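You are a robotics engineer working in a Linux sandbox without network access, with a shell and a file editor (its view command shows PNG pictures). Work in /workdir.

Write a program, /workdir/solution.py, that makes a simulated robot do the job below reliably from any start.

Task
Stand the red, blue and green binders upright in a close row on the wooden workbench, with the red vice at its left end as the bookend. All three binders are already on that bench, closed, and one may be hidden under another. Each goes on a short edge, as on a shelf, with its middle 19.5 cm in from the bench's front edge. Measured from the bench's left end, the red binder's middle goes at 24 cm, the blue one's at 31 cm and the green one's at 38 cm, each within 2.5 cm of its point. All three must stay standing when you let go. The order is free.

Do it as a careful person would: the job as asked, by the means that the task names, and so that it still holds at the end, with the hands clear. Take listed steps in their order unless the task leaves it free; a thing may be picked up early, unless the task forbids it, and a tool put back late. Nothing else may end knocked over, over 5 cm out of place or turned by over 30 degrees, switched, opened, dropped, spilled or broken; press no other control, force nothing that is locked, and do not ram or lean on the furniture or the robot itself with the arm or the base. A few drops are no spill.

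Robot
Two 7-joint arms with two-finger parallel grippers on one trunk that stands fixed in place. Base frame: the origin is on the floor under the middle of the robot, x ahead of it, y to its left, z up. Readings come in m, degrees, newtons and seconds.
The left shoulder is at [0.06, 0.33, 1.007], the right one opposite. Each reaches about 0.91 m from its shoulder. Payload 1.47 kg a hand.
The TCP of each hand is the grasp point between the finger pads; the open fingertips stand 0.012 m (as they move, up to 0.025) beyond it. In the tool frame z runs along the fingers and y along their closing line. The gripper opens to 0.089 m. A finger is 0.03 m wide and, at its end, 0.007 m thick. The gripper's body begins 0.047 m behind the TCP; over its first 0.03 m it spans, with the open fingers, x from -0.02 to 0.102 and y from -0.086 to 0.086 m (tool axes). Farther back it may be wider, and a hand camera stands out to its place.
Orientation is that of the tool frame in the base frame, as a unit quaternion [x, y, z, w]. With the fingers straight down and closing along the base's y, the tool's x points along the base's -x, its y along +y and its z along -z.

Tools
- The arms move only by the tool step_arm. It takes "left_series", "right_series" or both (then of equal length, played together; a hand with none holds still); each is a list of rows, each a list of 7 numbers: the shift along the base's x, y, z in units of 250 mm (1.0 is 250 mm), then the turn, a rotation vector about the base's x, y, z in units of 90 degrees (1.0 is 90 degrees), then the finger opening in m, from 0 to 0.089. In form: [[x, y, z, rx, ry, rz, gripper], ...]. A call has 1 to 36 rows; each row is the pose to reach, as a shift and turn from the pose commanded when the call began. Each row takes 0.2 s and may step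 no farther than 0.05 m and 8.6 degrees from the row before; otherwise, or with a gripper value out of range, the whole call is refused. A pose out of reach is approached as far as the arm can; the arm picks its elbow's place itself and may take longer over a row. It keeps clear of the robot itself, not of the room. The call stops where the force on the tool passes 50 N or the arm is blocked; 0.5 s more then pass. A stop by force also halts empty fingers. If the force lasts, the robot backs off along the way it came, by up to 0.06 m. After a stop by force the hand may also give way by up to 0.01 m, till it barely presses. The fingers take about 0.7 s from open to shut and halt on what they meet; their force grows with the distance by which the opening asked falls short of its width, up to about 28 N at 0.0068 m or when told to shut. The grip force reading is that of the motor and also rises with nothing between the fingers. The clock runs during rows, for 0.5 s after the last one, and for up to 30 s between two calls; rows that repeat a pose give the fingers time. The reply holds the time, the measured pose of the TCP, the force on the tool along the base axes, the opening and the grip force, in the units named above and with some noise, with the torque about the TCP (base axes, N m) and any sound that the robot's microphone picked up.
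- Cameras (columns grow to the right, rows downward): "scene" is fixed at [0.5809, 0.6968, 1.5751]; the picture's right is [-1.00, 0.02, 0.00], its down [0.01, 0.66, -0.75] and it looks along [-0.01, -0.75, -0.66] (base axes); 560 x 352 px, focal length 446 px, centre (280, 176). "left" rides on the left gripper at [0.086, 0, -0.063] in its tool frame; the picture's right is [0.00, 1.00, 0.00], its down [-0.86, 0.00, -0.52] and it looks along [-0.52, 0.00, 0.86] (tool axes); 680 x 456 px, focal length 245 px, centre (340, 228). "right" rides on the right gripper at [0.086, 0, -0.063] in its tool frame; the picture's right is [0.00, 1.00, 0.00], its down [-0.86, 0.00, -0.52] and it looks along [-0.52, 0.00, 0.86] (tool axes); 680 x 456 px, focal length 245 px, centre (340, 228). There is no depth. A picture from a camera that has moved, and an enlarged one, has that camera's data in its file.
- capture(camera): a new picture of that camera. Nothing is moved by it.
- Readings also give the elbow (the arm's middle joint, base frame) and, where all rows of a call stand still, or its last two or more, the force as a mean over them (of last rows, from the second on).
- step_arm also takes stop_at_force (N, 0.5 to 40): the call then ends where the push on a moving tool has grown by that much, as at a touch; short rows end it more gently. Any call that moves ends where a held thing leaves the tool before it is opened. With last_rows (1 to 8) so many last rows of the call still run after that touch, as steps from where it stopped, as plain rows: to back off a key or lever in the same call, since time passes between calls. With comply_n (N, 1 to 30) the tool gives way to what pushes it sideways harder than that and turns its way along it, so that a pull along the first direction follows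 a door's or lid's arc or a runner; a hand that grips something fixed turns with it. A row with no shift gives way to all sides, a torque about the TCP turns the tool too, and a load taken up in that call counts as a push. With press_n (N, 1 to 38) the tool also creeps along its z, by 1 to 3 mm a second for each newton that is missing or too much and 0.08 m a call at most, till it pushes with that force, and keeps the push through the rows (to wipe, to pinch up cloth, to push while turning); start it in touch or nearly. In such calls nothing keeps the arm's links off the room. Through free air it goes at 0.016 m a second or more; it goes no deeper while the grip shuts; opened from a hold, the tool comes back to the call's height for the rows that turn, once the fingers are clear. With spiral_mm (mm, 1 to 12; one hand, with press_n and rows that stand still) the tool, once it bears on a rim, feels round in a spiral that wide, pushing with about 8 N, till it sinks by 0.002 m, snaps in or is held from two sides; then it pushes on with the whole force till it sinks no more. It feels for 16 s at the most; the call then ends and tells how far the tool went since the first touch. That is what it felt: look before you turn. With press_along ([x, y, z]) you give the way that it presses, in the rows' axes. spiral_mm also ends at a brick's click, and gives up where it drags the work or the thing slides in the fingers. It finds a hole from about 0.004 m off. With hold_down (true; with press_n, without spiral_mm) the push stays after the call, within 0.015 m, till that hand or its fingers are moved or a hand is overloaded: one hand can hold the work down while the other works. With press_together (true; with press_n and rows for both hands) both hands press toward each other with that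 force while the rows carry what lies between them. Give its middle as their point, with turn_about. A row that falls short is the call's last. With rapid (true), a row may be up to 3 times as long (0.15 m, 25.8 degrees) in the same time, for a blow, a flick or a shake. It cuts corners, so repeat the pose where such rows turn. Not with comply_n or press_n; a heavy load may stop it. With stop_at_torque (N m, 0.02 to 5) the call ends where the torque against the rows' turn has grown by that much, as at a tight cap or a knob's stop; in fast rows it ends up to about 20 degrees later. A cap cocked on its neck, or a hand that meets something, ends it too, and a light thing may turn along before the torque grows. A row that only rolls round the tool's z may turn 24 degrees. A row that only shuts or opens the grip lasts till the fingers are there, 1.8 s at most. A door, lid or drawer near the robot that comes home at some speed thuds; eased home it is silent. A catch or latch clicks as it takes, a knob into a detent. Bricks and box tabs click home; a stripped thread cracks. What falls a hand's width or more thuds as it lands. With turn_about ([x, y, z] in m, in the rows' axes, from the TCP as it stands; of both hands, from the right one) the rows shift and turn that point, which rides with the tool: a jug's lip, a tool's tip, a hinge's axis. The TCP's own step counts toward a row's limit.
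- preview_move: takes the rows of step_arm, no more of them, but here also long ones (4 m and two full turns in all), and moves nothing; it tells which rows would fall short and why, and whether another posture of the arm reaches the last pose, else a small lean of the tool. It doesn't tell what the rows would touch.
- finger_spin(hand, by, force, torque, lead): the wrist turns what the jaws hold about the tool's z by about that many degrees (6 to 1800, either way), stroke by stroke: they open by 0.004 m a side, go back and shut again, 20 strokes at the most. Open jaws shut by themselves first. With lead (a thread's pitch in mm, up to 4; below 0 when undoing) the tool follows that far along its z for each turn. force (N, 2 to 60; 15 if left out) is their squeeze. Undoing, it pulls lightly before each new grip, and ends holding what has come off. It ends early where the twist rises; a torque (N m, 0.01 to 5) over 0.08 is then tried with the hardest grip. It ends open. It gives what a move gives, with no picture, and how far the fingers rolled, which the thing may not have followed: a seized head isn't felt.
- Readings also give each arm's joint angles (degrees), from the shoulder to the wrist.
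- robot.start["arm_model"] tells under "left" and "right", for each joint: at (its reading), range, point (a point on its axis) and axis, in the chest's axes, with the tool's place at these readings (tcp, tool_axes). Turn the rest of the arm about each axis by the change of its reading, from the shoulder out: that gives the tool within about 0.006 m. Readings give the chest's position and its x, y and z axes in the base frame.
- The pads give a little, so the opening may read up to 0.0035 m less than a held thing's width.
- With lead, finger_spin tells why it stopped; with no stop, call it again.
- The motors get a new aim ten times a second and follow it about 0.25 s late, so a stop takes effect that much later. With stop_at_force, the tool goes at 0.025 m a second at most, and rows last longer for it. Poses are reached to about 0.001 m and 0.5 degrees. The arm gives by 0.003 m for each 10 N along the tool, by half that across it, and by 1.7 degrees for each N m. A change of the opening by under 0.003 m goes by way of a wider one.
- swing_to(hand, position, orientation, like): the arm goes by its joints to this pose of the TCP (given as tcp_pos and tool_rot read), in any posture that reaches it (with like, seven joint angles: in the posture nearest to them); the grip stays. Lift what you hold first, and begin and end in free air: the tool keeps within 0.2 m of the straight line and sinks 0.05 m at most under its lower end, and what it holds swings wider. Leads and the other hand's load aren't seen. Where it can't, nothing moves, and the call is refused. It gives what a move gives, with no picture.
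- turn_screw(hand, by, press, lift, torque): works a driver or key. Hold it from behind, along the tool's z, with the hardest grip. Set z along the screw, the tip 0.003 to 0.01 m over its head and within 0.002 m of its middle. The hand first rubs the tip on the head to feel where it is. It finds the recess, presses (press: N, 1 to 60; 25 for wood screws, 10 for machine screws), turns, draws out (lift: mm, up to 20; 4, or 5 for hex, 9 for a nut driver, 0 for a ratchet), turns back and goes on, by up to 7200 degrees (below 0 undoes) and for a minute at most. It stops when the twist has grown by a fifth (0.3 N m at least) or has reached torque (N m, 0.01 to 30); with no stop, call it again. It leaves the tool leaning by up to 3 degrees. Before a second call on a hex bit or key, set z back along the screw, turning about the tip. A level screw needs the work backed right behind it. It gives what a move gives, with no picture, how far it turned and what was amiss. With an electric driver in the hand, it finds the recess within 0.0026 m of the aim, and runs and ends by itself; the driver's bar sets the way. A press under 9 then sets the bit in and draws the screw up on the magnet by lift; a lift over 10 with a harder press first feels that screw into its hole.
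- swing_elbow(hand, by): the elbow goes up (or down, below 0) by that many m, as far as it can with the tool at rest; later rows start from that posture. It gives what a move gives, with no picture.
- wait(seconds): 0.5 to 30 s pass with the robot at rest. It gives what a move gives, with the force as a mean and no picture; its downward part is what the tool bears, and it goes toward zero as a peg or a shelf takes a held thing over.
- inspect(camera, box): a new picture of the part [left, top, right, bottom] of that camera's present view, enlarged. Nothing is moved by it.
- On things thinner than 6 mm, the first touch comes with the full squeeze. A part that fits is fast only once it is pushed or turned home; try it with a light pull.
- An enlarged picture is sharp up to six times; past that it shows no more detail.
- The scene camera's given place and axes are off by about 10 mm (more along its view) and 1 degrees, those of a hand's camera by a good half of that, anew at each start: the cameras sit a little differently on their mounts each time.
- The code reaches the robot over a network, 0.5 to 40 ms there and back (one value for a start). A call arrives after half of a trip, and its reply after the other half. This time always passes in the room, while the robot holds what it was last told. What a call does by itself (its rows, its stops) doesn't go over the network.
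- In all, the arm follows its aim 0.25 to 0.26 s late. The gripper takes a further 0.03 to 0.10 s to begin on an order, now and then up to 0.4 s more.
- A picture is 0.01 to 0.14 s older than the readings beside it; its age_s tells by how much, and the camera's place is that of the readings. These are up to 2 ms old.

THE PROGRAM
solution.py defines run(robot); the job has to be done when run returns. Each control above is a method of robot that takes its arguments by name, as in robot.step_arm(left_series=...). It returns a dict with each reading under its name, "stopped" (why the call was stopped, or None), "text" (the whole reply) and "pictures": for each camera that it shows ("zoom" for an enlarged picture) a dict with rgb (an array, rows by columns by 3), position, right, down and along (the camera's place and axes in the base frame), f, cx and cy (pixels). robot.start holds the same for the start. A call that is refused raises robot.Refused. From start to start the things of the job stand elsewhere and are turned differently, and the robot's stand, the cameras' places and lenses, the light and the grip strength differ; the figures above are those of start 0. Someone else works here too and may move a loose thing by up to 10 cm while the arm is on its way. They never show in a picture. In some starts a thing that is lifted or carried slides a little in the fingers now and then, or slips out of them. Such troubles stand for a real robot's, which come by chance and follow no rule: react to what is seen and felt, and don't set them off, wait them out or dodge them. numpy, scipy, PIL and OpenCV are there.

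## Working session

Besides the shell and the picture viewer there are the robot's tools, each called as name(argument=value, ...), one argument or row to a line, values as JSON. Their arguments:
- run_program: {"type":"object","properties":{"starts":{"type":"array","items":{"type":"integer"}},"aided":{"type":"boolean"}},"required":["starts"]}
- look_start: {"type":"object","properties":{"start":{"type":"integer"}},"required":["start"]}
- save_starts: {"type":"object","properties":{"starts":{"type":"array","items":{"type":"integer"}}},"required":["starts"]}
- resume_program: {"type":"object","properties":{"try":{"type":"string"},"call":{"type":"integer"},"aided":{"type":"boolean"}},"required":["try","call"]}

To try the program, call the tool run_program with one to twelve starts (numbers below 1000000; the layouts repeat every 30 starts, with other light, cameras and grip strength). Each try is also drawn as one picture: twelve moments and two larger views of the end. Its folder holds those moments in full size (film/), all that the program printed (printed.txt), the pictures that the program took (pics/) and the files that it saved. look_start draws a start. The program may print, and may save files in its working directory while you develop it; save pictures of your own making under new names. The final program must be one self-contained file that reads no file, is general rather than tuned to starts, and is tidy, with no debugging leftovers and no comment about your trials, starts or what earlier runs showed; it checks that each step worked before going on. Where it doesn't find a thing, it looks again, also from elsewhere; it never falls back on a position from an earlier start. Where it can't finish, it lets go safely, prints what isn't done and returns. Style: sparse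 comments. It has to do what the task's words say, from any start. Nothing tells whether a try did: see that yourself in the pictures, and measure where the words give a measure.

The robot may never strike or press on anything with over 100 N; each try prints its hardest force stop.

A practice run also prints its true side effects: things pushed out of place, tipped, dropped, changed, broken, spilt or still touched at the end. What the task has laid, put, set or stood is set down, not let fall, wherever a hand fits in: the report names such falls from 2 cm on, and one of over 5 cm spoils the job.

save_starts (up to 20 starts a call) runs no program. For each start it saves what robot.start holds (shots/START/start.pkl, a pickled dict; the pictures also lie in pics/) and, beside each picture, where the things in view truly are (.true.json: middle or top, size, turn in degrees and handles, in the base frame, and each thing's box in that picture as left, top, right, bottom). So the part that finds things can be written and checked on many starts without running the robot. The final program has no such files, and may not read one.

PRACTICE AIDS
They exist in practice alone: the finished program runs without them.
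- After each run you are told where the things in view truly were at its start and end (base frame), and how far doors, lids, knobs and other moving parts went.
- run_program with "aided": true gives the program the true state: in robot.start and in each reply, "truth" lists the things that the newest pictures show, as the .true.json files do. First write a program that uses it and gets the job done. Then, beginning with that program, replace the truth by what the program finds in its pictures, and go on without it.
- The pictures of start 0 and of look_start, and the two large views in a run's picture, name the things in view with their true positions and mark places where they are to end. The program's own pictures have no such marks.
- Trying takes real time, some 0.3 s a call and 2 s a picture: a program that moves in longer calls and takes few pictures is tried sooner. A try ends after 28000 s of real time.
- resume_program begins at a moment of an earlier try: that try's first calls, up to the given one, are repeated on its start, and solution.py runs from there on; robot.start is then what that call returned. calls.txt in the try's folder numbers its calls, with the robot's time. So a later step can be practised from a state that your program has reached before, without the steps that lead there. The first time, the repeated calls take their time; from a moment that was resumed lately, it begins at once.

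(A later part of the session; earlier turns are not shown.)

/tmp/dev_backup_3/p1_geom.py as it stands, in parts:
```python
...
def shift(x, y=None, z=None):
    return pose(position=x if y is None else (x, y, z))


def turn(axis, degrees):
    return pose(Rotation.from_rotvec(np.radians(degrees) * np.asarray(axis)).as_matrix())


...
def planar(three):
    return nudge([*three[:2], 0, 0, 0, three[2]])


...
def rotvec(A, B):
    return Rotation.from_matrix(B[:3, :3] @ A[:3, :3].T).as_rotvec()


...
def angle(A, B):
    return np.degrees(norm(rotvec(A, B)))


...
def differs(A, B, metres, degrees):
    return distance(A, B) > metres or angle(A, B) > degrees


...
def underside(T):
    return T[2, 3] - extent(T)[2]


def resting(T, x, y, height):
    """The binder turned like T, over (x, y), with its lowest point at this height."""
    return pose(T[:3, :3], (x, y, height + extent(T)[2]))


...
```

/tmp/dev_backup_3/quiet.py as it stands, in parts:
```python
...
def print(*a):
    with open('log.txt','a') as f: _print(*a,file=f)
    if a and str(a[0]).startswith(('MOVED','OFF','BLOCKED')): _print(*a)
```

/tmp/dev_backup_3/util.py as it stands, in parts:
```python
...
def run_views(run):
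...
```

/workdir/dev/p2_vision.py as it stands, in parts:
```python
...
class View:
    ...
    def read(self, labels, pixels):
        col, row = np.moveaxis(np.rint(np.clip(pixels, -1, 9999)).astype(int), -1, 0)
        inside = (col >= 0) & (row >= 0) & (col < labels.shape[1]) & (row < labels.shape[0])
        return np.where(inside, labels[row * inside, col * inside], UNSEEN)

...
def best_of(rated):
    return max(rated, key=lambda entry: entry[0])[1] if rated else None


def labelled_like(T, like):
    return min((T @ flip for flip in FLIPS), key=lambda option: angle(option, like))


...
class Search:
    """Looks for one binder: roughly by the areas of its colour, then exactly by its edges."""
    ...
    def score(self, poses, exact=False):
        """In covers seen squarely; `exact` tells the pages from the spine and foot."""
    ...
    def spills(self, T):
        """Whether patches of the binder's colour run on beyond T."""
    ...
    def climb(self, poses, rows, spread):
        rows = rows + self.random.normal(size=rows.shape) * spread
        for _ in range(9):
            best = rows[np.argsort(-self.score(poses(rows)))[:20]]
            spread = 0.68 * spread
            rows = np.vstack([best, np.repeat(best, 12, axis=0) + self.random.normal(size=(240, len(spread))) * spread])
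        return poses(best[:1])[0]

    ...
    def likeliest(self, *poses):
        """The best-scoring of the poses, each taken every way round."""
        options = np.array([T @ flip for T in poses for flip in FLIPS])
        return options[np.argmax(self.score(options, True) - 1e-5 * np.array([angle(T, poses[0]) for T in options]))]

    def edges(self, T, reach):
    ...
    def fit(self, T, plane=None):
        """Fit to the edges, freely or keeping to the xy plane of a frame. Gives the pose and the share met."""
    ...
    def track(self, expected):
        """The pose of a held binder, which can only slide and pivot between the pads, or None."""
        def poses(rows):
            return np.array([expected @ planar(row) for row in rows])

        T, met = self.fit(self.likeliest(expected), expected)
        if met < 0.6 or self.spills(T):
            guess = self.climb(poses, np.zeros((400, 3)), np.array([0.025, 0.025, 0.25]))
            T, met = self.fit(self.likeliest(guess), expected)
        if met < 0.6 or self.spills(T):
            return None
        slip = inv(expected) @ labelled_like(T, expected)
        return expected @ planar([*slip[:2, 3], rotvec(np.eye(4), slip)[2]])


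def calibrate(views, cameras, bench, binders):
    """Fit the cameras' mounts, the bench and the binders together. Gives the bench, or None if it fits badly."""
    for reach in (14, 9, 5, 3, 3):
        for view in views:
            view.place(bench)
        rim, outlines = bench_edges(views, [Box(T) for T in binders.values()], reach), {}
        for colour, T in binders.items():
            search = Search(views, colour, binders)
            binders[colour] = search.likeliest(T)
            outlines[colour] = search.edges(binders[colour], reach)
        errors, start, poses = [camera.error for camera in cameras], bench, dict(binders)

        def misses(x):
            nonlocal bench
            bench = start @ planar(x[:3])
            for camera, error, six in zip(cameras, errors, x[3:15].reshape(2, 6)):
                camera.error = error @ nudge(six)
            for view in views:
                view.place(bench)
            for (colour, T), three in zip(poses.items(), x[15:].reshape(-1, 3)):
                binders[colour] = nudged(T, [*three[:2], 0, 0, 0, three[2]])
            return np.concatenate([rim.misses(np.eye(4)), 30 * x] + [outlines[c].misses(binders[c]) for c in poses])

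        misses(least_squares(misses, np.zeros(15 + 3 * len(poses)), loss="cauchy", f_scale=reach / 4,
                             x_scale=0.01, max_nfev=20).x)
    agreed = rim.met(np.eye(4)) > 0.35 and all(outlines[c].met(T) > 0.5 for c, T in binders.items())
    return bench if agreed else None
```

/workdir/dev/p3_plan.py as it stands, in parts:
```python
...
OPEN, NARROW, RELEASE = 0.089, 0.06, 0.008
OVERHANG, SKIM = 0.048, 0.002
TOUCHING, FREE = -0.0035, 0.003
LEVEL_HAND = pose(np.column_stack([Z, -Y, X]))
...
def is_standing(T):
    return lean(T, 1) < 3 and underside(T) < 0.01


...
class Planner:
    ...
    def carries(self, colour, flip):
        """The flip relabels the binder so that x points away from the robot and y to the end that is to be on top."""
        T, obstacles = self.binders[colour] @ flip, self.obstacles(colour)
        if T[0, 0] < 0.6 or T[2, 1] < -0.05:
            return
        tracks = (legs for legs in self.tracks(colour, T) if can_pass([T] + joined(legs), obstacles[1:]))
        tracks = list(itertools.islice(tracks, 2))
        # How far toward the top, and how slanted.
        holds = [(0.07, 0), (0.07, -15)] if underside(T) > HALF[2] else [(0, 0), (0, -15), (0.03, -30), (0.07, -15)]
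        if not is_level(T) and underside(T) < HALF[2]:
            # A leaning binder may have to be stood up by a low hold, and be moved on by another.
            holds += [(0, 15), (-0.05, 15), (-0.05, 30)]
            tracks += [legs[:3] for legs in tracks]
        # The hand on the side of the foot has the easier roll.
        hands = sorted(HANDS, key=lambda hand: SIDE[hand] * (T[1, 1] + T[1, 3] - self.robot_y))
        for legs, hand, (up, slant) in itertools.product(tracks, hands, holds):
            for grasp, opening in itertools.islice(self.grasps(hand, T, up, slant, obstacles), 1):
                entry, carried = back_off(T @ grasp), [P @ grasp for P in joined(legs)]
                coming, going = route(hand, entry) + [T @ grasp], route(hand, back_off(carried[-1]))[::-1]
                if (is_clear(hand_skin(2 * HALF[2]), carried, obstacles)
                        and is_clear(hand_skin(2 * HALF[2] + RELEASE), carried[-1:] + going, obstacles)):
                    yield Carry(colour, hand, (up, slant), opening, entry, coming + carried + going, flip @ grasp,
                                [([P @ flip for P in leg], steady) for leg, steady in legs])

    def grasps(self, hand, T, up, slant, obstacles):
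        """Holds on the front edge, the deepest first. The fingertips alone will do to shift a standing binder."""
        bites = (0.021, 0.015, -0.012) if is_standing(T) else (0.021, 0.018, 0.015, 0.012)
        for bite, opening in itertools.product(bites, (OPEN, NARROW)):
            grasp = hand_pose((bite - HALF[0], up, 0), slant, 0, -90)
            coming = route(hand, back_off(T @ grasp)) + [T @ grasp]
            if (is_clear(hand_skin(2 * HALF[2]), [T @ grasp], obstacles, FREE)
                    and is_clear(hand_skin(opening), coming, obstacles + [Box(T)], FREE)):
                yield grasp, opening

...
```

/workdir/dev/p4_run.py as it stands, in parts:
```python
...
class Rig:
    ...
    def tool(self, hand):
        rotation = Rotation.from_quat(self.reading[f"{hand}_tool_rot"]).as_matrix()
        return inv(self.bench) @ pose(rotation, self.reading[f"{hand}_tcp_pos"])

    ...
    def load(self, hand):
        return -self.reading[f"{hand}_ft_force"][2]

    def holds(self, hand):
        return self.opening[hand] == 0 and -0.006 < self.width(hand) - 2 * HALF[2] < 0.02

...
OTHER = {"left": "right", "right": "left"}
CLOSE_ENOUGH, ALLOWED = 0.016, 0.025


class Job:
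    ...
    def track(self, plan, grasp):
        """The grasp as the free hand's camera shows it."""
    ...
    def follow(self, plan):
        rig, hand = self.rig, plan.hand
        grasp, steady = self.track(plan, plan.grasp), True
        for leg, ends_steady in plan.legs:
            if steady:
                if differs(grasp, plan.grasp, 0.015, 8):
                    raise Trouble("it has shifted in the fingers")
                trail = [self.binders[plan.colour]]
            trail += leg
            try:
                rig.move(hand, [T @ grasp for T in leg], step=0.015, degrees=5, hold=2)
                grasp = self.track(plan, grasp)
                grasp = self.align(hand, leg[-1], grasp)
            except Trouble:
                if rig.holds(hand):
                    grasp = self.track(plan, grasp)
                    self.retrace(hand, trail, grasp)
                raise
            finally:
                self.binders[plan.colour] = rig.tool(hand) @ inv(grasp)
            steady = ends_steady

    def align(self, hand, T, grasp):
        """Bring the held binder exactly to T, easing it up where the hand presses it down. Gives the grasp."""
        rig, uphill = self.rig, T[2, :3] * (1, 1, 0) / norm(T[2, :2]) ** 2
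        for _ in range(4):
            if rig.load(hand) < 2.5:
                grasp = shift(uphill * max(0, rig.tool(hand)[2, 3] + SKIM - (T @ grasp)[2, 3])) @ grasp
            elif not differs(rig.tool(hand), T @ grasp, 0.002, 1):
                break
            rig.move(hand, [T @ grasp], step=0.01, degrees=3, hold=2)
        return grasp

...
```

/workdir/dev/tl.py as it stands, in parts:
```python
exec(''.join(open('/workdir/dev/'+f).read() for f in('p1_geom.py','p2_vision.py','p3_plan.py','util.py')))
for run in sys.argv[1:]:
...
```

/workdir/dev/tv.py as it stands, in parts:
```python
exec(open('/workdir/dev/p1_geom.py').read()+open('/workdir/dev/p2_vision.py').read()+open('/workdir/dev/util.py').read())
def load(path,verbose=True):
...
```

resume_program(
  try="035_start611114",
  call=32,
  aided=true,
)

```text
start 611114: the program ran to its end; ended at 83 s after 0 calls; force stops 0; side effects: binder s5 is still touched; picture: runs/037_start611114/film.png
truly, at the start (base frame, m): report binder middle [0.6, 0.13, 0.925], turned 26.0 degrees; report binder middle [0.59, -0.155, 0.975], turned 50.0 degrees; report binder middle [0.6, -0.165, 0.925], turned 20.0 degrees; vice screw bar middle [0.45, 0.36, 0.946], turned to -0.0 degrees (shut 0.0, open 200.0); vice jaw middle [0.524, 0.36, 0.97], slid to -0.0 (shut 0.0, open 0.08)
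truly, at the end (base frame, m): report binder middle [0.603, 0.126, 1.047], turned 90.0 degrees; fitting bench top top [0.855, -0.3, 0.9], turned -90.0 degrees; report binder middle [0.589, -0.156, 0.975], turned -3.0 degrees; report binder middle [0.6, -0.165, 0.925], turned -3.0 degrees; vice jaw middle [0.524, 0.36, 0.97], slid to -0.0 (shut 0.0, open 0.08); vice screw bar middle [0.45, 0.36, 0.946], turned to -0.0 degrees (shut 0.0, open 200.0); left fitting bench drawer middle [0.728, 0.029, 0.778], slid to 0.0 (shut 0.0, open 0.415)
truly, parts that move: vice screw bar turns from 0 (shut) to 200 (open) degrees: -0 at the start, -0 to -0 on the way, -0 at the end; vice jaw slides from 0 (shut) to 80 (open) mm: -0 at the start, -0 to -0 on the way, -0 at the end; left fitting bench drawer slides from 0 (shut) to 415 (open) mm: 0 at the start, 0 to 0 on the way, 0 at the end
right_tcp_pos [0.5052, 0.1269, 1.0536]
right_tool_rot [0.705, 0.002, 0.709, 0.004]
right_ft_force [-1.0, -3.9, 5.1]
right_moment [-0.59, -0.1, -0.21]
right_grip_width 0.0539
right_gripper_force 26.4
[('report binder', [0.603, 0.126, 1.047]), ('report binder', [0.589, -0.156, 0.975]), ('report binder', [0.6, -0.165, 0.925])]
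```

```bash
cd /workdir; cat > solution.py <<'E'
def run(robot):
    s = robot.start
    print(*[s['right_' + k] for k in ('tcp_pos', 'tool_rot', 'ft_force', 'moment', 'grip_width')])
E
```

```text
(no output)
```

resume_program(
  try="035_start611114",
  call=27,
  aided=true,
)

```text
start 611114: the program ran to its end; ended at 77 s after 0 calls; force stops 0; side effects: binder s5 is still touched; picture: runs/038_start611114/film.png
truly, at the start (base frame, m): report binder middle [0.6, 0.13, 0.925], turned 26.0 degrees; report binder middle [0.59, -0.155, 0.975], turned 50.0 degrees; report binder middle [0.6, -0.165, 0.925], turned 20.0 degrees; vice screw bar middle [0.45, 0.36, 0.946], turned to -0.0 degrees (shut 0.0, open 200.0); vice jaw middle [0.524, 0.36, 0.97], slid to -0.0 (shut 0.0, open 0.08)
truly, at the end (base frame, m): report binder middle [0.598, 0.13, 0.994], turned 91.0 degrees; fitting bench top top [0.855, -0.3, 0.9], turned -90.0 degrees; report binder middle [0.589, -0.156, 0.975], turned -3.0 degrees; report binder middle [0.6, -0.165, 0.925], turned -3.0 degrees; vice jaw middle [0.524, 0.36, 0.97], slid to -0.0 (shut 0.0, open 0.08); vice screw bar middle [0.45, 0.36, 0.946], turned to -0.0 degrees (shut 0.0, open 200.0); left fitting bench drawer middle [0.728, 0.029, 0.778], slid to 0.0 (shut 0.0, open 0.415)
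truly, parts that move: vice screw bar turns from 0 (shut) to 200 (open) degrees: -0 at the start, -0 to -0 on the way, -0 at the end; vice jaw slides from 0 (shut) to 80 (open) mm: -0 at the start, -0 to -0 on the way, -0 at the end; left fitting bench drawer slides from 0 (shut) to 415 (open) mm: 0 at the start, 0 to 0 on the way, 0 at the end
[0.5009, 0.1308, 0.9957] [0.614, 0.358, 0.608, 0.355] [-1.2, 0.4, -4.9] [-0.32, 0.28, -0.11] 0.0499
```

resume_program(
  try="035_start611114",
  call=30,
  aided=true,
)

```text
start 611114: the program ran to its end; ended at 80 s after 0 calls; force stops 0; side effects: binder s5 is still touched; picture: runs/039_start611114/film.png
truly, at the start (base frame, m): report binder middle [0.6, 0.13, 0.925], turned 26.0 degrees; report binder middle [0.59, -0.155, 0.975], turned 50.0 degrees; report binder middle [0.6, -0.165, 0.925], turned 20.0 degrees; vice screw bar middle [0.45, 0.36, 0.946], turned to -0.0 degrees (shut 0.0, open 200.0); vice jaw middle [0.524, 0.36, 0.97], slid to -0.0 (shut 0.0, open 0.08)
truly, at the end (base frame, m): report binder middle [0.601, 0.129, 1.039], turned 90.0 degrees; fitting bench top top [0.855, -0.3, 0.9], turned -90.0 degrees; report binder middle [0.589, -0.156, 0.975], turned -3.0 degrees; report binder middle [0.6, -0.165, 0.925], turned -3.0 degrees; vice jaw middle [0.524, 0.36, 0.97], slid to -0.0 (shut 0.0, open 0.08); vice screw bar middle [0.45, 0.36, 0.946], turned to -0.0 degrees (shut 0.0, open 200.0); left fitting bench drawer middle [0.728, 0.029, 0.778], slid to 0.0 (shut 0.0, open 0.415)
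truly, parts that move: vice screw bar turns from 0 (shut) to 200 (open) degrees: -0 at the start, -0 to -0 on the way, -0 at the end; vice jaw slides from 0 (shut) to 80 (open) mm: -0 at the start, -0 to -0 on the way, -0 at the end; left fitting bench drawer slides from 0 (shut) to 415 (open) mm: 0 at the start, 0 to 0 on the way, 0 at the end
[0.5033, 0.1298, 1.041] [0.679, 0.184, 0.686, 0.185] [-1.0, 0.2, -4.5] [-0.08, 0.4, 0.02] 0.0499
```

resume_program(
  try="035_start611114",
  call=36,
  aided=true,
)

```text
start 611114: the program ran to its end; ended at 89 s after 0 calls; force stops 0; side effects: binder s5 is still touched; picture: runs/040_start611114/film.png
truly, at the start (base frame, m): report binder middle [0.6, 0.13, 0.925], turned 26.0 degrees; report binder middle [0.59, -0.155, 0.975], turned 50.0 degrees; report binder middle [0.6, -0.165, 0.925], turned 20.0 degrees; vice screw bar middle [0.45, 0.36, 0.946], turned to -0.0 degrees (shut 0.0, open 200.0); vice jaw middle [0.524, 0.36, 0.97], slid to -0.0 (shut 0.0, open 0.08)
truly, at the end (base frame, m): report binder middle [0.603, 0.13, 1.046], turned 90.0 degrees; fitting bench top top [0.855, -0.3, 0.9], turned -90.0 degrees; report binder middle [0.589, -0.156, 0.975], turned -3.0 degrees; report binder middle [0.6, -0.165, 0.925], turned -3.0 degrees; vice jaw middle [0.524, 0.36, 0.97], slid to -0.0 (shut 0.0, open 0.08); vice screw bar middle [0.45, 0.36, 0.946], turned to -0.0 degrees (shut 0.0, open 200.0); left fitting bench drawer middle [0.728, 0.029, 0.778], slid to 0.0 (shut 0.0, open 0.415)
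truly, parts that move: vice screw bar turns from 0 (shut) to 200 (open) degrees: -0 at the start, -0 to -0 on the way, -0 at the end; vice jaw slides from 0 (shut) to 80 (open) mm: -0 at the start, -0 to -0 on the way, -0 at the end; left fitting bench drawer slides from 0 (shut) to 415 (open) mm: 0 at the start, 0 to 0 on the way, 0 at the end
[0.505, 0.1309, 1.0554] [0.708, 0.0, 0.706, -0.003] [1.0, 0.6, -5.7] [-0.06, 0.41, 0.0] 0.0499
```

```bash
cd /workdir; cp -r dev /tmp/dev_backup_4; python3 - <<'E'
p='dev/p4_run.py'; s=open(p).read()
s=s.replace('''                grasp = self.track(plan, grasp)
                grasp = self.align(hand, leg[-1], grasp)
''','''                if rig.load(hand) < BORNE and rig.holds(hand):
                    grasp = self.align(hand, leg[-1], grasp)
                grasp = self.track(plan, grasp)
                grasp = self.align(hand, leg[-1], grasp)
''')
old=s[s.index("        for _ in range(4):\n            if rig.load(hand) < 2.5"):s.index("            elif not differs(rig.tool(hand), T @ grasp")]
new='''        for _ in range(4):
            if rig.load(hand) < BORNE:
                height = rig.tool(hand)[2, 3] + SKIM + 0.0004 * (BORNE - rig.load(hand))
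                grasp = shift(uphill * max(0, height - (T @ grasp)[2, 3])) @ grasp
'''
s=s.replace(old,new)
s=s.replace('''CLOSE_ENOUGH, ALLOWED = 0.016, 0.025
''','''CLOSE_ENOUGH, ALLOWED = 0.016, 0.025
BORNE = 2.5  # The least load, in newtons, on a hand whose binder only skims its support.
''')
open(p,'w').write(s)

p='dev/p3_plan.py'; s=open(p).read()
s=s.replace('''        for legs, hand, (up, slant) in itertools.product(tracks, hands, holds):
            for grasp, opening in itertools.islice(self.grasps(hand, T, up, slant, obstacles), 1):
''','''        depths = (FIRM, FINGERTIPS) if is_standing(T) else (FIRM,)
        for bites, legs, hand, (up, slant) in itertools.product(depths, tracks, hands, holds):
            for grasp, opening in itertools.islice(self.grasps(hand, T, bites, up, slant, obstacles), 1):
''')
old=s[s.index("    def grasps("):s.index("        for bite, opening in")]
new='''    def grasps(self, hand, T, bites, up, slant, obstacles):
        """Holds on the front edge, the deepest first."""
'''
s=s.replace(old,new)
s=s.replace('''OVERHANG, SKIM = 0.048, 0.002
''','''FIRM, FINGERTIPS = (0.021, 0.018, 0.015, 0.012), (-0.012,)
OVERHANG, SKIM = 0.048, 0.002
''')
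open(p,'w').write(s)
E
cat > /tmp/an.py <<'E'
exec(''.join(open('/workdir/dev/'+f).read() for f in('p1_geom.py','p2_vision.py','p3_plan.py','util.py')))
get,ns=run_views('035_start611114')
B=dict(blue=shift(0.06,-0.605,0.075),green=shift(0.07,-0.615,0.025))
R=lambda x,y,r,p=0: resting(turn(Y,p)@turn(X,r),x,y,0.002)
def d(T): return None if T is None else ((T[:3,3]*1000).round(),Rotation.from_matrix(T[:3,:3]).as_euler('ZYX',degrees=True).round())
S=Search([get(78)],'red',B); e=R(.195,-.235,90)
T,m=S.fit(S.likeliest(e),e); print(d(T),m,S.spills(T),S.score(T[None],True),S.edges(T,3).expected)
g=S.climb(lambda rows:np.array([e@planar(r) for r in rows]),np.zeros((400,3)),np.array([.025,.025,.25])); print(d(g))
T,m=S.fit(S.likeliest(g),e); print(d(T),m,S.spills(T),S.score(T[None],True),S.edges(T,3).expected)
T,m=S.fit(S.likeliest(R(.176,-.235,90)),e); print(d(T),m,S.spills(T),S.score(T[None],True),S.edges(T,3).expected)
E
python3 /tmp/an.py
```

```text
(array([ 211., -251.,  119.]), array([178.,  -3.,  88.])) 0.7413793103448276 False [0.3407] [44. 58. 12.]
(array([ 186., -235.,  150.]), array([-0.,  3., 90.]))
(array([ 206., -246.,  126.]), array([177.,  -4.,  88.])) 0.6666666666666666 False [0.3303] [42. 57. 12.]
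(array([ 176., -235.,  146.]), array([-0.,  0., 90.])) 0.864406779661017 False [0.3812] [56. 59.  0.]
```

```bash
cd /workdir; cat > dev/tt.py <<'E'
import sys
D=sys.argv[1]
exec(''.join(open(D+'/'+f).read() for f in('p1_geom.py','p2_vision.py'))+''.join(open('/workdir/dev/'+f).read() for f in('p3_plan.py','util.py')))
tot=Counter(); tt=0
for run in sys.argv[2:]:
    get,ns=run_views(run); k=0
    for kind,idx,c,B,a,r,truth in pickle.load(open(f'/workdir/runs/{run}/calls.pkl','rb')):
        if kind!='track': continue
        k+=1; S=Search([get(ns[i]) for i in idx],c,B); base=a[0] if r is None else r
        t=min(truth,key=lambda p:norm(p-base[:3,3])); line=''
        for d in ((0,0,0),(.01,0,0),(-.01,0,0),(.02,0,0),(-.02,0,0),(0,.01,0),(0,-.01,0),(0,.02,0),(0,0,.1),(0,0,-.1),(.015,.015,-.08)):
            t0=time.time(); T=S.track(base@planar(d)); tt+=time.time()-t0
            o='-' if T is None else '.' if norm(T[:3,3]-t)<0.0065 and angle(T,base)<3 else 'X'
            line+=o; tot[o]+=1
        if 'X' in line: print(run,k,c,(base[:3,3]*1000).round(),line)
print(D,dict(tot),round(tt/sum(tot.values()),2))
E
python3 - <<'E'
p='/workdir/dev/p2_vision.py'; s=open(p).read()
old=s[s.index("        T, met = self.fit(self.likeliest(expected), expected)"):s.index("def calibrate(")]
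new='''        def fitted(start):
            rated = []
            for T in (start, self.likeliest(start)):
                T, met = self.fit(T, expected)
                slip = inv(expected) @ labelled_like(T, expected)
                held = expected @ planar([*slip[:2, 3], rotvec(np.eye(4), slip)[2]])
                if met > 0.6 and abs(slip[2, 3]) < 0.006 and underside(held) > -0.008 and not self.spills(T):
                    rated.append((self.score(T[None], True)[0] + 0.2 * met, held))
            return rated

        guess = self.climb(poses, np.zeros((400, 3)), np.array([0.025, 0.025, 0.25]))
        return best_of(fitted(expected) + fitted(guess))


'''
s=s.replace(old,new); open(p,'w').write(s)
E
export OMP_NUM_THREADS=1; R="027_start5 027_start9 027_start22 036_start611114"; (python3 dev/tt.py /tmp/dev_backup_4 $R > /tmp/o1 &  python3 dev/tt.py /workdir/dev $R > /tmp/o2; wait); cat /tmp/o1 /tmp/o2
```

```text
027_start5 6 red [ 194. -234.  148.] ..........X
027_start5 9 blue [  48. -608.  214.] ..........X
027_start5 10 blue [  87. -606.  236.] ...X......X
027_start5 11 blue [ 120. -400.  186.] ......X....
027_start5 18 green [  71. -617.  150.] ......X....
027_start9 10 blue [  88. -606.  234.] .X.X......X
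027_start9 11 blue [ 121. -399.  184.] ...X..X...X
027_start9 18 green [  70. -615.  147.] ......X....
027_start22 10 blue [  90. -606.  233.] .X.X......X
027_start22 11 blue [ 121. -400.  181.] ...X..X...X
027_start22 18 green [  70. -614.  148.] ......X....
036_start611114 9 blue [  51. -607.  214.] ..........X
036_start611114 10 blue [  91. -608.  236.] .X.X......X
036_start611114 11 blue [ 122. -401.  185.] ...X..X...X
036_start611114 18 green [  71. -615.  149.] ......X....
/tmp/dev_backup_4 {'.': 683, '-': 169, 'X': 28} 0.14
/workdir/dev {'.': 712, '-': 168} 0.48
```

```bash
cd /workdir; ls; ls dev; cat dev/build.sh; wc -l dev/p*.py; cat solution.py | head
```

```text
dev
pics
runs
sheet.py
shots
solution.py
start0
tab.py
bias.py
bias2.py
bias3.py
bias4.py
build.sh
col.py
dbg.py
e1.py
e2.py
e3.py
harness.py
k1.py
k2.py
k3.py
kin.py
lib0.py
ov.py
p1_geom.py
p2_old.py
p2_vision.py
p3_plan.py
p4_run.py
post.sh
quiet.py
rall.sh
reach.py
replay.py
res.py
scen.py
scen.sh
sl.sh
t1.py
t2.py
t3.py
tl.py
tp.py
tp2.py
tp3.py
tt.py
tv.py
tv2.py
tv3.py
util.py
v1.py
v2.py
v3.py
v4.py
v5.py
x1.py
x2.py
x3.py
#!/bin/sh
cd /workdir/dev
cat p1_geom.py p2_vision.py p3_plan.py p4_run.py "$@" > ../solution.py
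cd .. && python3 -c "import solution" && wc -l solution.py
  157 dev/p1_geom.py
  318 dev/p2_old.py
  383 dev/p2_vision.py
  249 dev/p3_plan.py
  330 dev/p4_run.py
 1437 total
def run(robot):
    s = robot.start
    print(*[s['right_' + k] for k in ('tcp_pos', 'tool_rot', 'ft_force', 'moment', 'grip_width')])
```

```bash
cd /workdir; dev/build.sh; cp solution.py /tmp/solution_v4.py; diff /tmp/solution_v3.py solution.py
```

```text
1119 solution.py
500,507c500,511
<         T, met = self.fit(self.likeliest(expected), expected)
<         if met < 0.6 or self.spills(T):
<             guess = self.climb(poses, np.zeros((400, 3)), np.array([0.025, 0.025, 0.25]))
<             T, met = self.fit(self.likeliest(guess), expected)
<         if met < 0.6 or self.spills(T):
<             return None
<         slip = inv(expected) @ labelled_like(T, expected)
<         return expected @ planar([*slip[:2, 3], rotvec(np.eye(4), slip)[2]])
---
>         def fitted(start):
>             rated = []
>             for T in (start, self.likeliest(start)):
>                 T, met = self.fit(T, expected)
>                 slip = inv(expected) @ labelled_like(T, expected)
>                 held = expected @ planar([*slip[:2, 3], rotvec(np.eye(4), slip)[2]])
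>                 if met > 0.6 and abs(slip[2, 3]) < 0.006 and underside(held) > -0.008 and not self.spills(T):
>                     rated.append((self.score(T[None], True)[0] + 0.2 * met, held))
>             return rated
> 
>         guess = self.climb(poses, np.zeros((400, 3)), np.array([0.025, 0.025, 0.25]))
>         return best_of(fitted(expected) + fitted(guess))
541a546
> FIRM, FINGERTIPS = (0.021, 0.018, 0.015, 0.012), (-0.012,)
717,718c722,724
<         for legs, hand, (up, slant) in itertools.product(tracks, hands, holds):
<             for grasp, opening in itertools.islice(self.grasps(hand, T, up, slant, obstacles), 1):
---
>         depths = (FIRM, FINGERTIPS) if is_standing(T) else (FIRM,)
>         for bites, legs, hand, (up, slant) in itertools.product(depths, tracks, hands, holds):
>             for grasp, opening in itertools.islice(self.grasps(hand, T, bites, up, slant, obstacles), 1):
726,728c732,733
<     def grasps(self, hand, T, up, slant, obstacles):
<         """Holds on the front edge, the deepest first. The fingertips alone will do to shift a standing binder."""
<         bites = (0.021, 0.015, -0.012) if is_standing(T) else (0.021, 0.018, 0.015, 0.012)
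---
>     def grasps(self, hand, T, bites, up, slant, obstacles):
>         """Holds on the front edge, the deepest first."""
877a883
> BORNE = 2.5  # The least load, in newtons, on a hand whose binder only skims its support.
1050a1057,1058
>                 if rig.load(hand) < BORNE and rig.holds(hand):
>                     grasp = self.align(hand, leg[-1], grasp)
1066,1067c1074,1076
<             if rig.load(hand) < 2.5:
<                 grasp = shift(uphill * max(0, rig.tool(hand)[2, 3] + SKIM - (T @ grasp)[2, 3])) @ grasp
---
>             if rig.load(hand) < BORNE:
>                 height = rig.tool(hand)[2, 3] + SKIM + 0.0004 * (BORNE - rig.load(hand))
>                 grasp = shift(uphill * max(0, height - (T @ grasp)[2, 3])) @ grasp
```

```bash
cd /workdir; cat dev/p4_run.py
```

```text
# ---------------------------------------------------------------- the robot

# Joint angles with the elbow up, for a hand that points down and for one that points ahead.
REACHING_DOWN, REACHING_AHEAD = [25, -10, -5, 80, -12, 87, 20], [35, -15, 15, 115, -95, 65, 50]


class Trouble(Exception):
    pass


class Rig:
    """The robot, addressed in the bench frame."""

    def __init__(self, robot):
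        self.robot, self.reading = robot, robot.start
        self.bench, self.cameras = np.eye(4), {}
        self.opening = dict.fromkeys(HANDS, OPEN)

    def tool(self, hand):
        rotation = Rotation.from_quat(self.reading[f"{hand}_tool_rot"]).as_matrix()
        return inv(self.bench) @ pose(rotation, self.reading[f"{hand}_tcp_pos"])

    def width(self, hand):
        return self.reading[f"{hand}_grip_width"]

    def load(self, hand):
        return -self.reading[f"{hand}_ft_force"][2]

    def holds(self, hand):
        return self.opening[hand] == 0 and -0.006 < self.width(hand) - 2 * HALF[2] < 0.02

    def series(self, hand, start, path):
        axes = self.bench[:3, :3]
        rows = [[*axes @ (T[:3, 3] - start[:3, 3]) / 0.25, *axes @ rotvec(start, T) / (np.pi / 2), self.opening[hand]]
                for T in path]
        return {f"{hand}_series": np.array(rows).tolist()}

    def can_follow(self, hand, path):
        start = self.tool(hand)
        try:
            return "fall short" not in self.robot.preview_move(**self.series(hand, start, path))["text"]
        except self.robot.Refused:
            return False

    def attempt(self, hand, path, step=0.03, degrees=6, hold=1, **options):
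        """Move through the poses. Gives why the hand didn't get through, or None."""
        poses = densify([self.tool(hand)] + path, step, degrees)
        poses += poses[-1:] * hold
        for k in range(0, len(poses) - 1, 36):
            self.reading = self.robot.step_arm(**self.series(hand, poses[k], poses[k + 1:k + 37]), **options)
            if self.reading["stopped"]:
                return self.reading["stopped"]
            if "out of reach" in self.reading["text"]:
                return f"the {hand} hand fell short"
        return None

    def move(self, hand, path, **options):
        fault = self.attempt(hand, path, **options)
        if fault:
            raise Trouble(fault)

    def grip(self, hand, opening):
        self.opening[hand] = opening
        self.attempt(hand, [self.tool(hand)], hold=2)

    def swing(self, hand, T):
        """To a pose high over the bench, with the elbow up where that is possible."""
        target, posture = self.bench @ T, REACHING_DOWN if points_down(T) else REACHING_AHEAD
        try:
            self.reading = self.robot.swing_to(hand=hand, position=target[:3, 3].tolist(), like=posture,
                                               orientation=Rotation.from_matrix(target[:3, :3]).as_quat().tolist())
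        except self.robot.Refused:
            self.attempt(hand, [T])

    def bring(self, hand, T):
        if differs(self.tool(hand), T, 0.01, 3):
            self.swing(hand, T)

    def view(self, hand):
        picture = self.robot.capture(camera=hand)["pictures"][hand]
        if hand not in self.cameras:
            self.cameras[hand] = Camera(picture["rgb"])
        view = View(self.cameras[hand], picture)
        view.place(self.bench)
        return view


# ---------------------------------------------------------------- the job

OTHER = {"left": "right", "right": "left"}
CLOSE_ENOUGH, ALLOWED = 0.016, 0.025
BORNE = 2.5  # The least load, in newtons, on a hand whose binder only skims its support.


class Job:
    def __init__(self, robot):
        self.rig = Rig(robot)
        self.binders, self.seen = {}, set()
        self.failures, self.alarms = Counter(), Counter()

    def run(self):
        self.find_workplace()
        for _ in range(24):
            self.survey()
            plan = self.choose()
            if plan is None:
                return
            try:
                self.carry_out(plan)
            except Trouble as trouble:
                print(f"Trouble with the {plan.colour} binder: {trouble}")
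                self.failures[plan.colour, plan.hand, plan.manner] += 1
            self.withdraw(plan.hand)
        self.survey()

    def miss(self, colour):
        """How far a binder stands from its place; infinite unless it is seen standing in line."""
        T = self.binders.get(colour)
        if colour not in self.seen or not is_standing(T) or abs(T[1, 0]) > 0.12:
            return np.inf
        return norm(T[:2, 3] - PLACES[colour])

    # Looking

    def find_workplace(self):
        rig = self.rig
        for x, y, tilt in ((0.55, 0.3, 0), (0.5, 0.42, 15), (0.6, 0.22, 0)):
            rig.bench, rig.cameras, views = np.eye(4), {}, []
            for hand in HANDS:
                rig.swing(hand, lookout((x, y * SIDE[hand], 1.45), -tilt * SIDE[hand]))
                views.append(rig.view(hand))
            bench = find_bench(views)
            if bench is None:
                continue
            rig.bench, self.binders = bench, {}
            for view in views:
                view.place(bench)
            for hand, along in (("left", -0.2), ("right", -0.75)):
                for T in (lookout((0.01, along, 0.5), 0, 40), lookout((0.02, along, 0.47), -15 * SIDE[hand], -40)):
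                    rig.attempt(hand, [T])
                    views.append(rig.view(hand))
                rig.attempt(hand, [POSTS[hand]])
                views.append(rig.view(hand))
            for colour in PLACES:
                T = Search(views, colour, self.binders).rough()
                if T is not None:
                    self.binders[colour] = T
            bench = calibrate(views, list(rig.cameras.values()), bench, self.binders)
            if bench is not None:
                rig.bench = bench
                return
        raise Trouble("the bench's edges were not found")

    def refresh(self, views, thorough):
        """Update the binders from the views, the upper ones first. Gives the colours that the views settle."""
        settled, hidden = set(), [c for c in PLACES if c not in self.binders or self.is_covered(c)]
        for colour in sorted(PLACES, key=lambda c: (c in hidden, -self.binders.get(c, shift(-Z))[2, 3])):
            search = Search(views, colour, self.binders)
            beneath = [shift(0, 0, -2 * HALF[2]) @ T for T in self.unsupported(settled)]
            if thorough and colour in hidden and beneath:
                self.binders[colour] = search.likeliest(self.binders.get(colour, beneath[0]), *beneath)
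            T = search.locate(self.binders.get(colour), thorough)
            if T is not None:
                self.binders[colour] = T
                settled.add(colour)
        certain = [Box(self.binders[colour]) for colour in settled]
        for colour in set(self.binders) - settled:
            if thorough and gap(SKIN, [self.binders[colour]], certain) < -0.02:
                del self.binders[colour]
        return settled

    def unsupported(self, colours):
        """Those of these binders that lie high on none of the others, and so hide one."""
        poses = [self.binders[colour] for colour in colours]
        return [T for T in poses if is_flat(T) and underside(T) > HALF[2] and not any(lies_on(T, P) for P in poses)]

    def is_covered(self, colour):
        return colour in self.binders and any(lies_on(T, self.binders[colour]) for T in self.binders.values())

    def survey(self):
        views = [self.rig.view(hand) for hand in HANDS]
        self.seen = self.refresh(views, thorough=True)
        for hand, eye, tilt in (("left", (0.0, -0.2, 0.5), -12), ("right", (0.0, -0.55, 0.5), 15)):
            if all(colour in self.seen or self.is_covered(colour) for colour in PLACES):
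                return
            self.rig.attempt(hand, [lookout(eye, tilt, 0, 15)])
            views.append(self.rig.view(hand))
            self.rig.attempt(hand, [POSTS[hand]])
            self.seen = self.refresh(views, thorough=True)

    def track(self, plan, grasp):
        """The grasp as the free hand's camera shows it."""
        if not self.rig.holds(plan.hand):
            raise Trouble("it is not between the fingers")
        tool = self.rig.tool(plan.hand)
        expected = tool @ inv(grasp)
        T = Search([self.rig.view(OTHER[plan.hand])], plan.colour, self.binders).track(expected)
        self.binders[plan.colour] = T if T is not None and differs(T, expected, 0.006, 2.5) else expected
        return inv(self.binders[plan.colour]) @ tool

    # Acting

    def choose(self):
        planner = Planner(self.binders, inv(self.rig.bench)[1, 3])
        for colour in PLACES:
            if colour in self.binders and self.miss(colour) > CLOSE_ENOUGH:
                for plan in planner.options(colour):
                    if (plan.colour in self.seen and self.failures[plan.colour, plan.hand, plan.manner] < 2
                            and self.get_ready(plan)):
                        return plan
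        for hand in HANDS:
            self.rig.bring(hand, POSTS[hand])
        return None

    def get_ready(self, plan):
        """Bring the hand to where the plan begins. Gives whether the arm reaches all the rest from there."""
        self.rig.bring(OTHER[plan.hand], POSTS[OTHER[plan.hand]])
        self.rig.bring(plan.hand, plan.whole_way[0])
        return self.rig.can_follow(plan.hand, plan.whole_way)

    def carry_out(self, plan):
        self.rig.opening[plan.hand] = plan.opening
        self.rig.move(plan.hand, route(plan.hand, plan.entry)[1:])
        before = dict(self.binders)
        self.refresh([self.rig.view(OTHER[plan.hand])], thorough=False)
        for colour, T in before.items():
            moved = colour in self.seen and differs(labelled_like(self.binders[colour], T), T, 0.015, 5)
            if moved and self.alarms[colour] < 3:
                print(f"The {colour} binder seems to have been moved; planning again.")
                self.alarms[colour] += 1
                return
        self.binders = before
        self.seen.discard(plan.colour)
        if isinstance(plan, Carry):
            self.carry(plan)
        else:
            self.push(plan)

    def push(self, plan):
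        try:
            self.rig.move(plan.hand, [plan.poised], stop_at_force=4)
            self.rig.move(plan.hand, plan.stroke, step=0.005, **plan.pressure)
            self.binders[plan.colour] = plan.outcome
        finally:
            self.rig.attempt(plan.hand, lift_off(self.rig.tool(plan.hand), plan.direction), step=0.015)

    def carry(self, plan):
        try:
            self.rig.move(plan.hand, [self.binders[plan.colour] @ plan.grasp], stop_at_force=5)
            self.rig.grip(plan.hand, 0)
            self.follow(plan)
        finally:
            self.let_go(plan.hand)

    def follow(self, plan):
        rig, hand = self.rig, plan.hand
        grasp, steady = self.track(plan, plan.grasp), True
        for leg, ends_steady in plan.legs:
            if steady:
                if differs(grasp, plan.grasp, 0.015, 8):
                    raise Trouble("it has shifted in the fingers")
                trail = [self.binders[plan.colour]]
            trail += leg
            try:
                rig.move(hand, [T @ grasp for T in leg], step=0.015, degrees=5, hold=2)
                if rig.load(hand) < BORNE and rig.holds(hand):
                    grasp = self.align(hand, leg[-1], grasp)
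                grasp = self.track(plan, grasp)
                grasp = self.align(hand, leg[-1], grasp)
            except Trouble:
                if rig.holds(hand):
                    grasp = self.track(plan, grasp)
                    self.retrace(hand, trail, grasp)
                raise
            finally:
                self.binders[plan.colour] = rig.tool(hand) @ inv(grasp)
            steady = ends_steady

    def align(self, hand, T, grasp):
        """Bring the held binder exactly to T, easing it up where the hand presses it down. Gives the grasp."""
        rig, uphill = self.rig, T[2, :3] * (1, 1, 0) / norm(T[2, :2]) ** 2
        for _ in range(4):
            if rig.load(hand) < BORNE:
                height = rig.tool(hand)[2, 3] + SKIM + 0.0004 * (BORNE - rig.load(hand))
                grasp = shift(uphill * max(0, height - (T @ grasp)[2, 3])) @ grasp
            elif not differs(rig.tool(hand), T @ grasp, 0.002, 1):
                break
            rig.move(hand, [T @ grasp], step=0.01, degrees=3, hold=2)
        return grasp

    def retrace(self, hand, trail, grasp):
        """Take the binder back to where it last could be let go."""
        here, trail = self.rig.tool(hand), [T @ grasp for T in densify(trail, 0.015, 5)]
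        reached = np.argmin([distance(T, here) + angle(T, here) / 300 for T in trail])
        self.rig.attempt(hand, trail[reached::-1], step=0.015, degrees=5, stop_at_force=12)

    def let_go(self, hand):
        rig = self.rig
        if rig.holds(hand):
            rig.attempt(hand, [shift(0, 0, -0.02) @ rig.tool(hand)], step=0.001, stop_at_force=4)
        if rig.opening[hand] == 0 and rig.width(hand) > 0.01:
            rig.grip(hand, min(OPEN, rig.width(hand) + RELEASE))
        if rig.load(hand) > 3:
            rig.grip(hand, OPEN)
        rig.attempt(hand, [back_off(rig.tool(hand))], step=0.015)

    def withdraw(self, hand):
        rig = self.rig
        high, low, _ = route(hand, rig.tool(hand))
        if rig.tool(hand)[2, 3] < 0.36 and rig.attempt(hand, [low, high]):
            rig.attempt(hand, [pose(rig.tool(hand)[:3, :3], (-0.1, rig.tool(hand)[1, 3], 0.38))])
        rig.swing(hand, POSTS[hand])
        if differs(rig.tool(hand), POSTS[hand], 0.05, 10):
            raise Trouble(f"the {hand} hand could not be drawn back")
        rig.grip(hand, OPEN)


def run(robot):
    job = Job(robot)
    try:
        job.run()
    except (Trouble, robot.Refused) as trouble:
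        print(f"Stopped: {trouble}")
    undone = [colour for colour in PLACES if job.miss(colour) > ALLOWED]
    for colour in undone:
        print(f"Not done: the {colour} binder is not seen standing in its place.")
    if not undone:
        print("All three binders stand in their places.")
```

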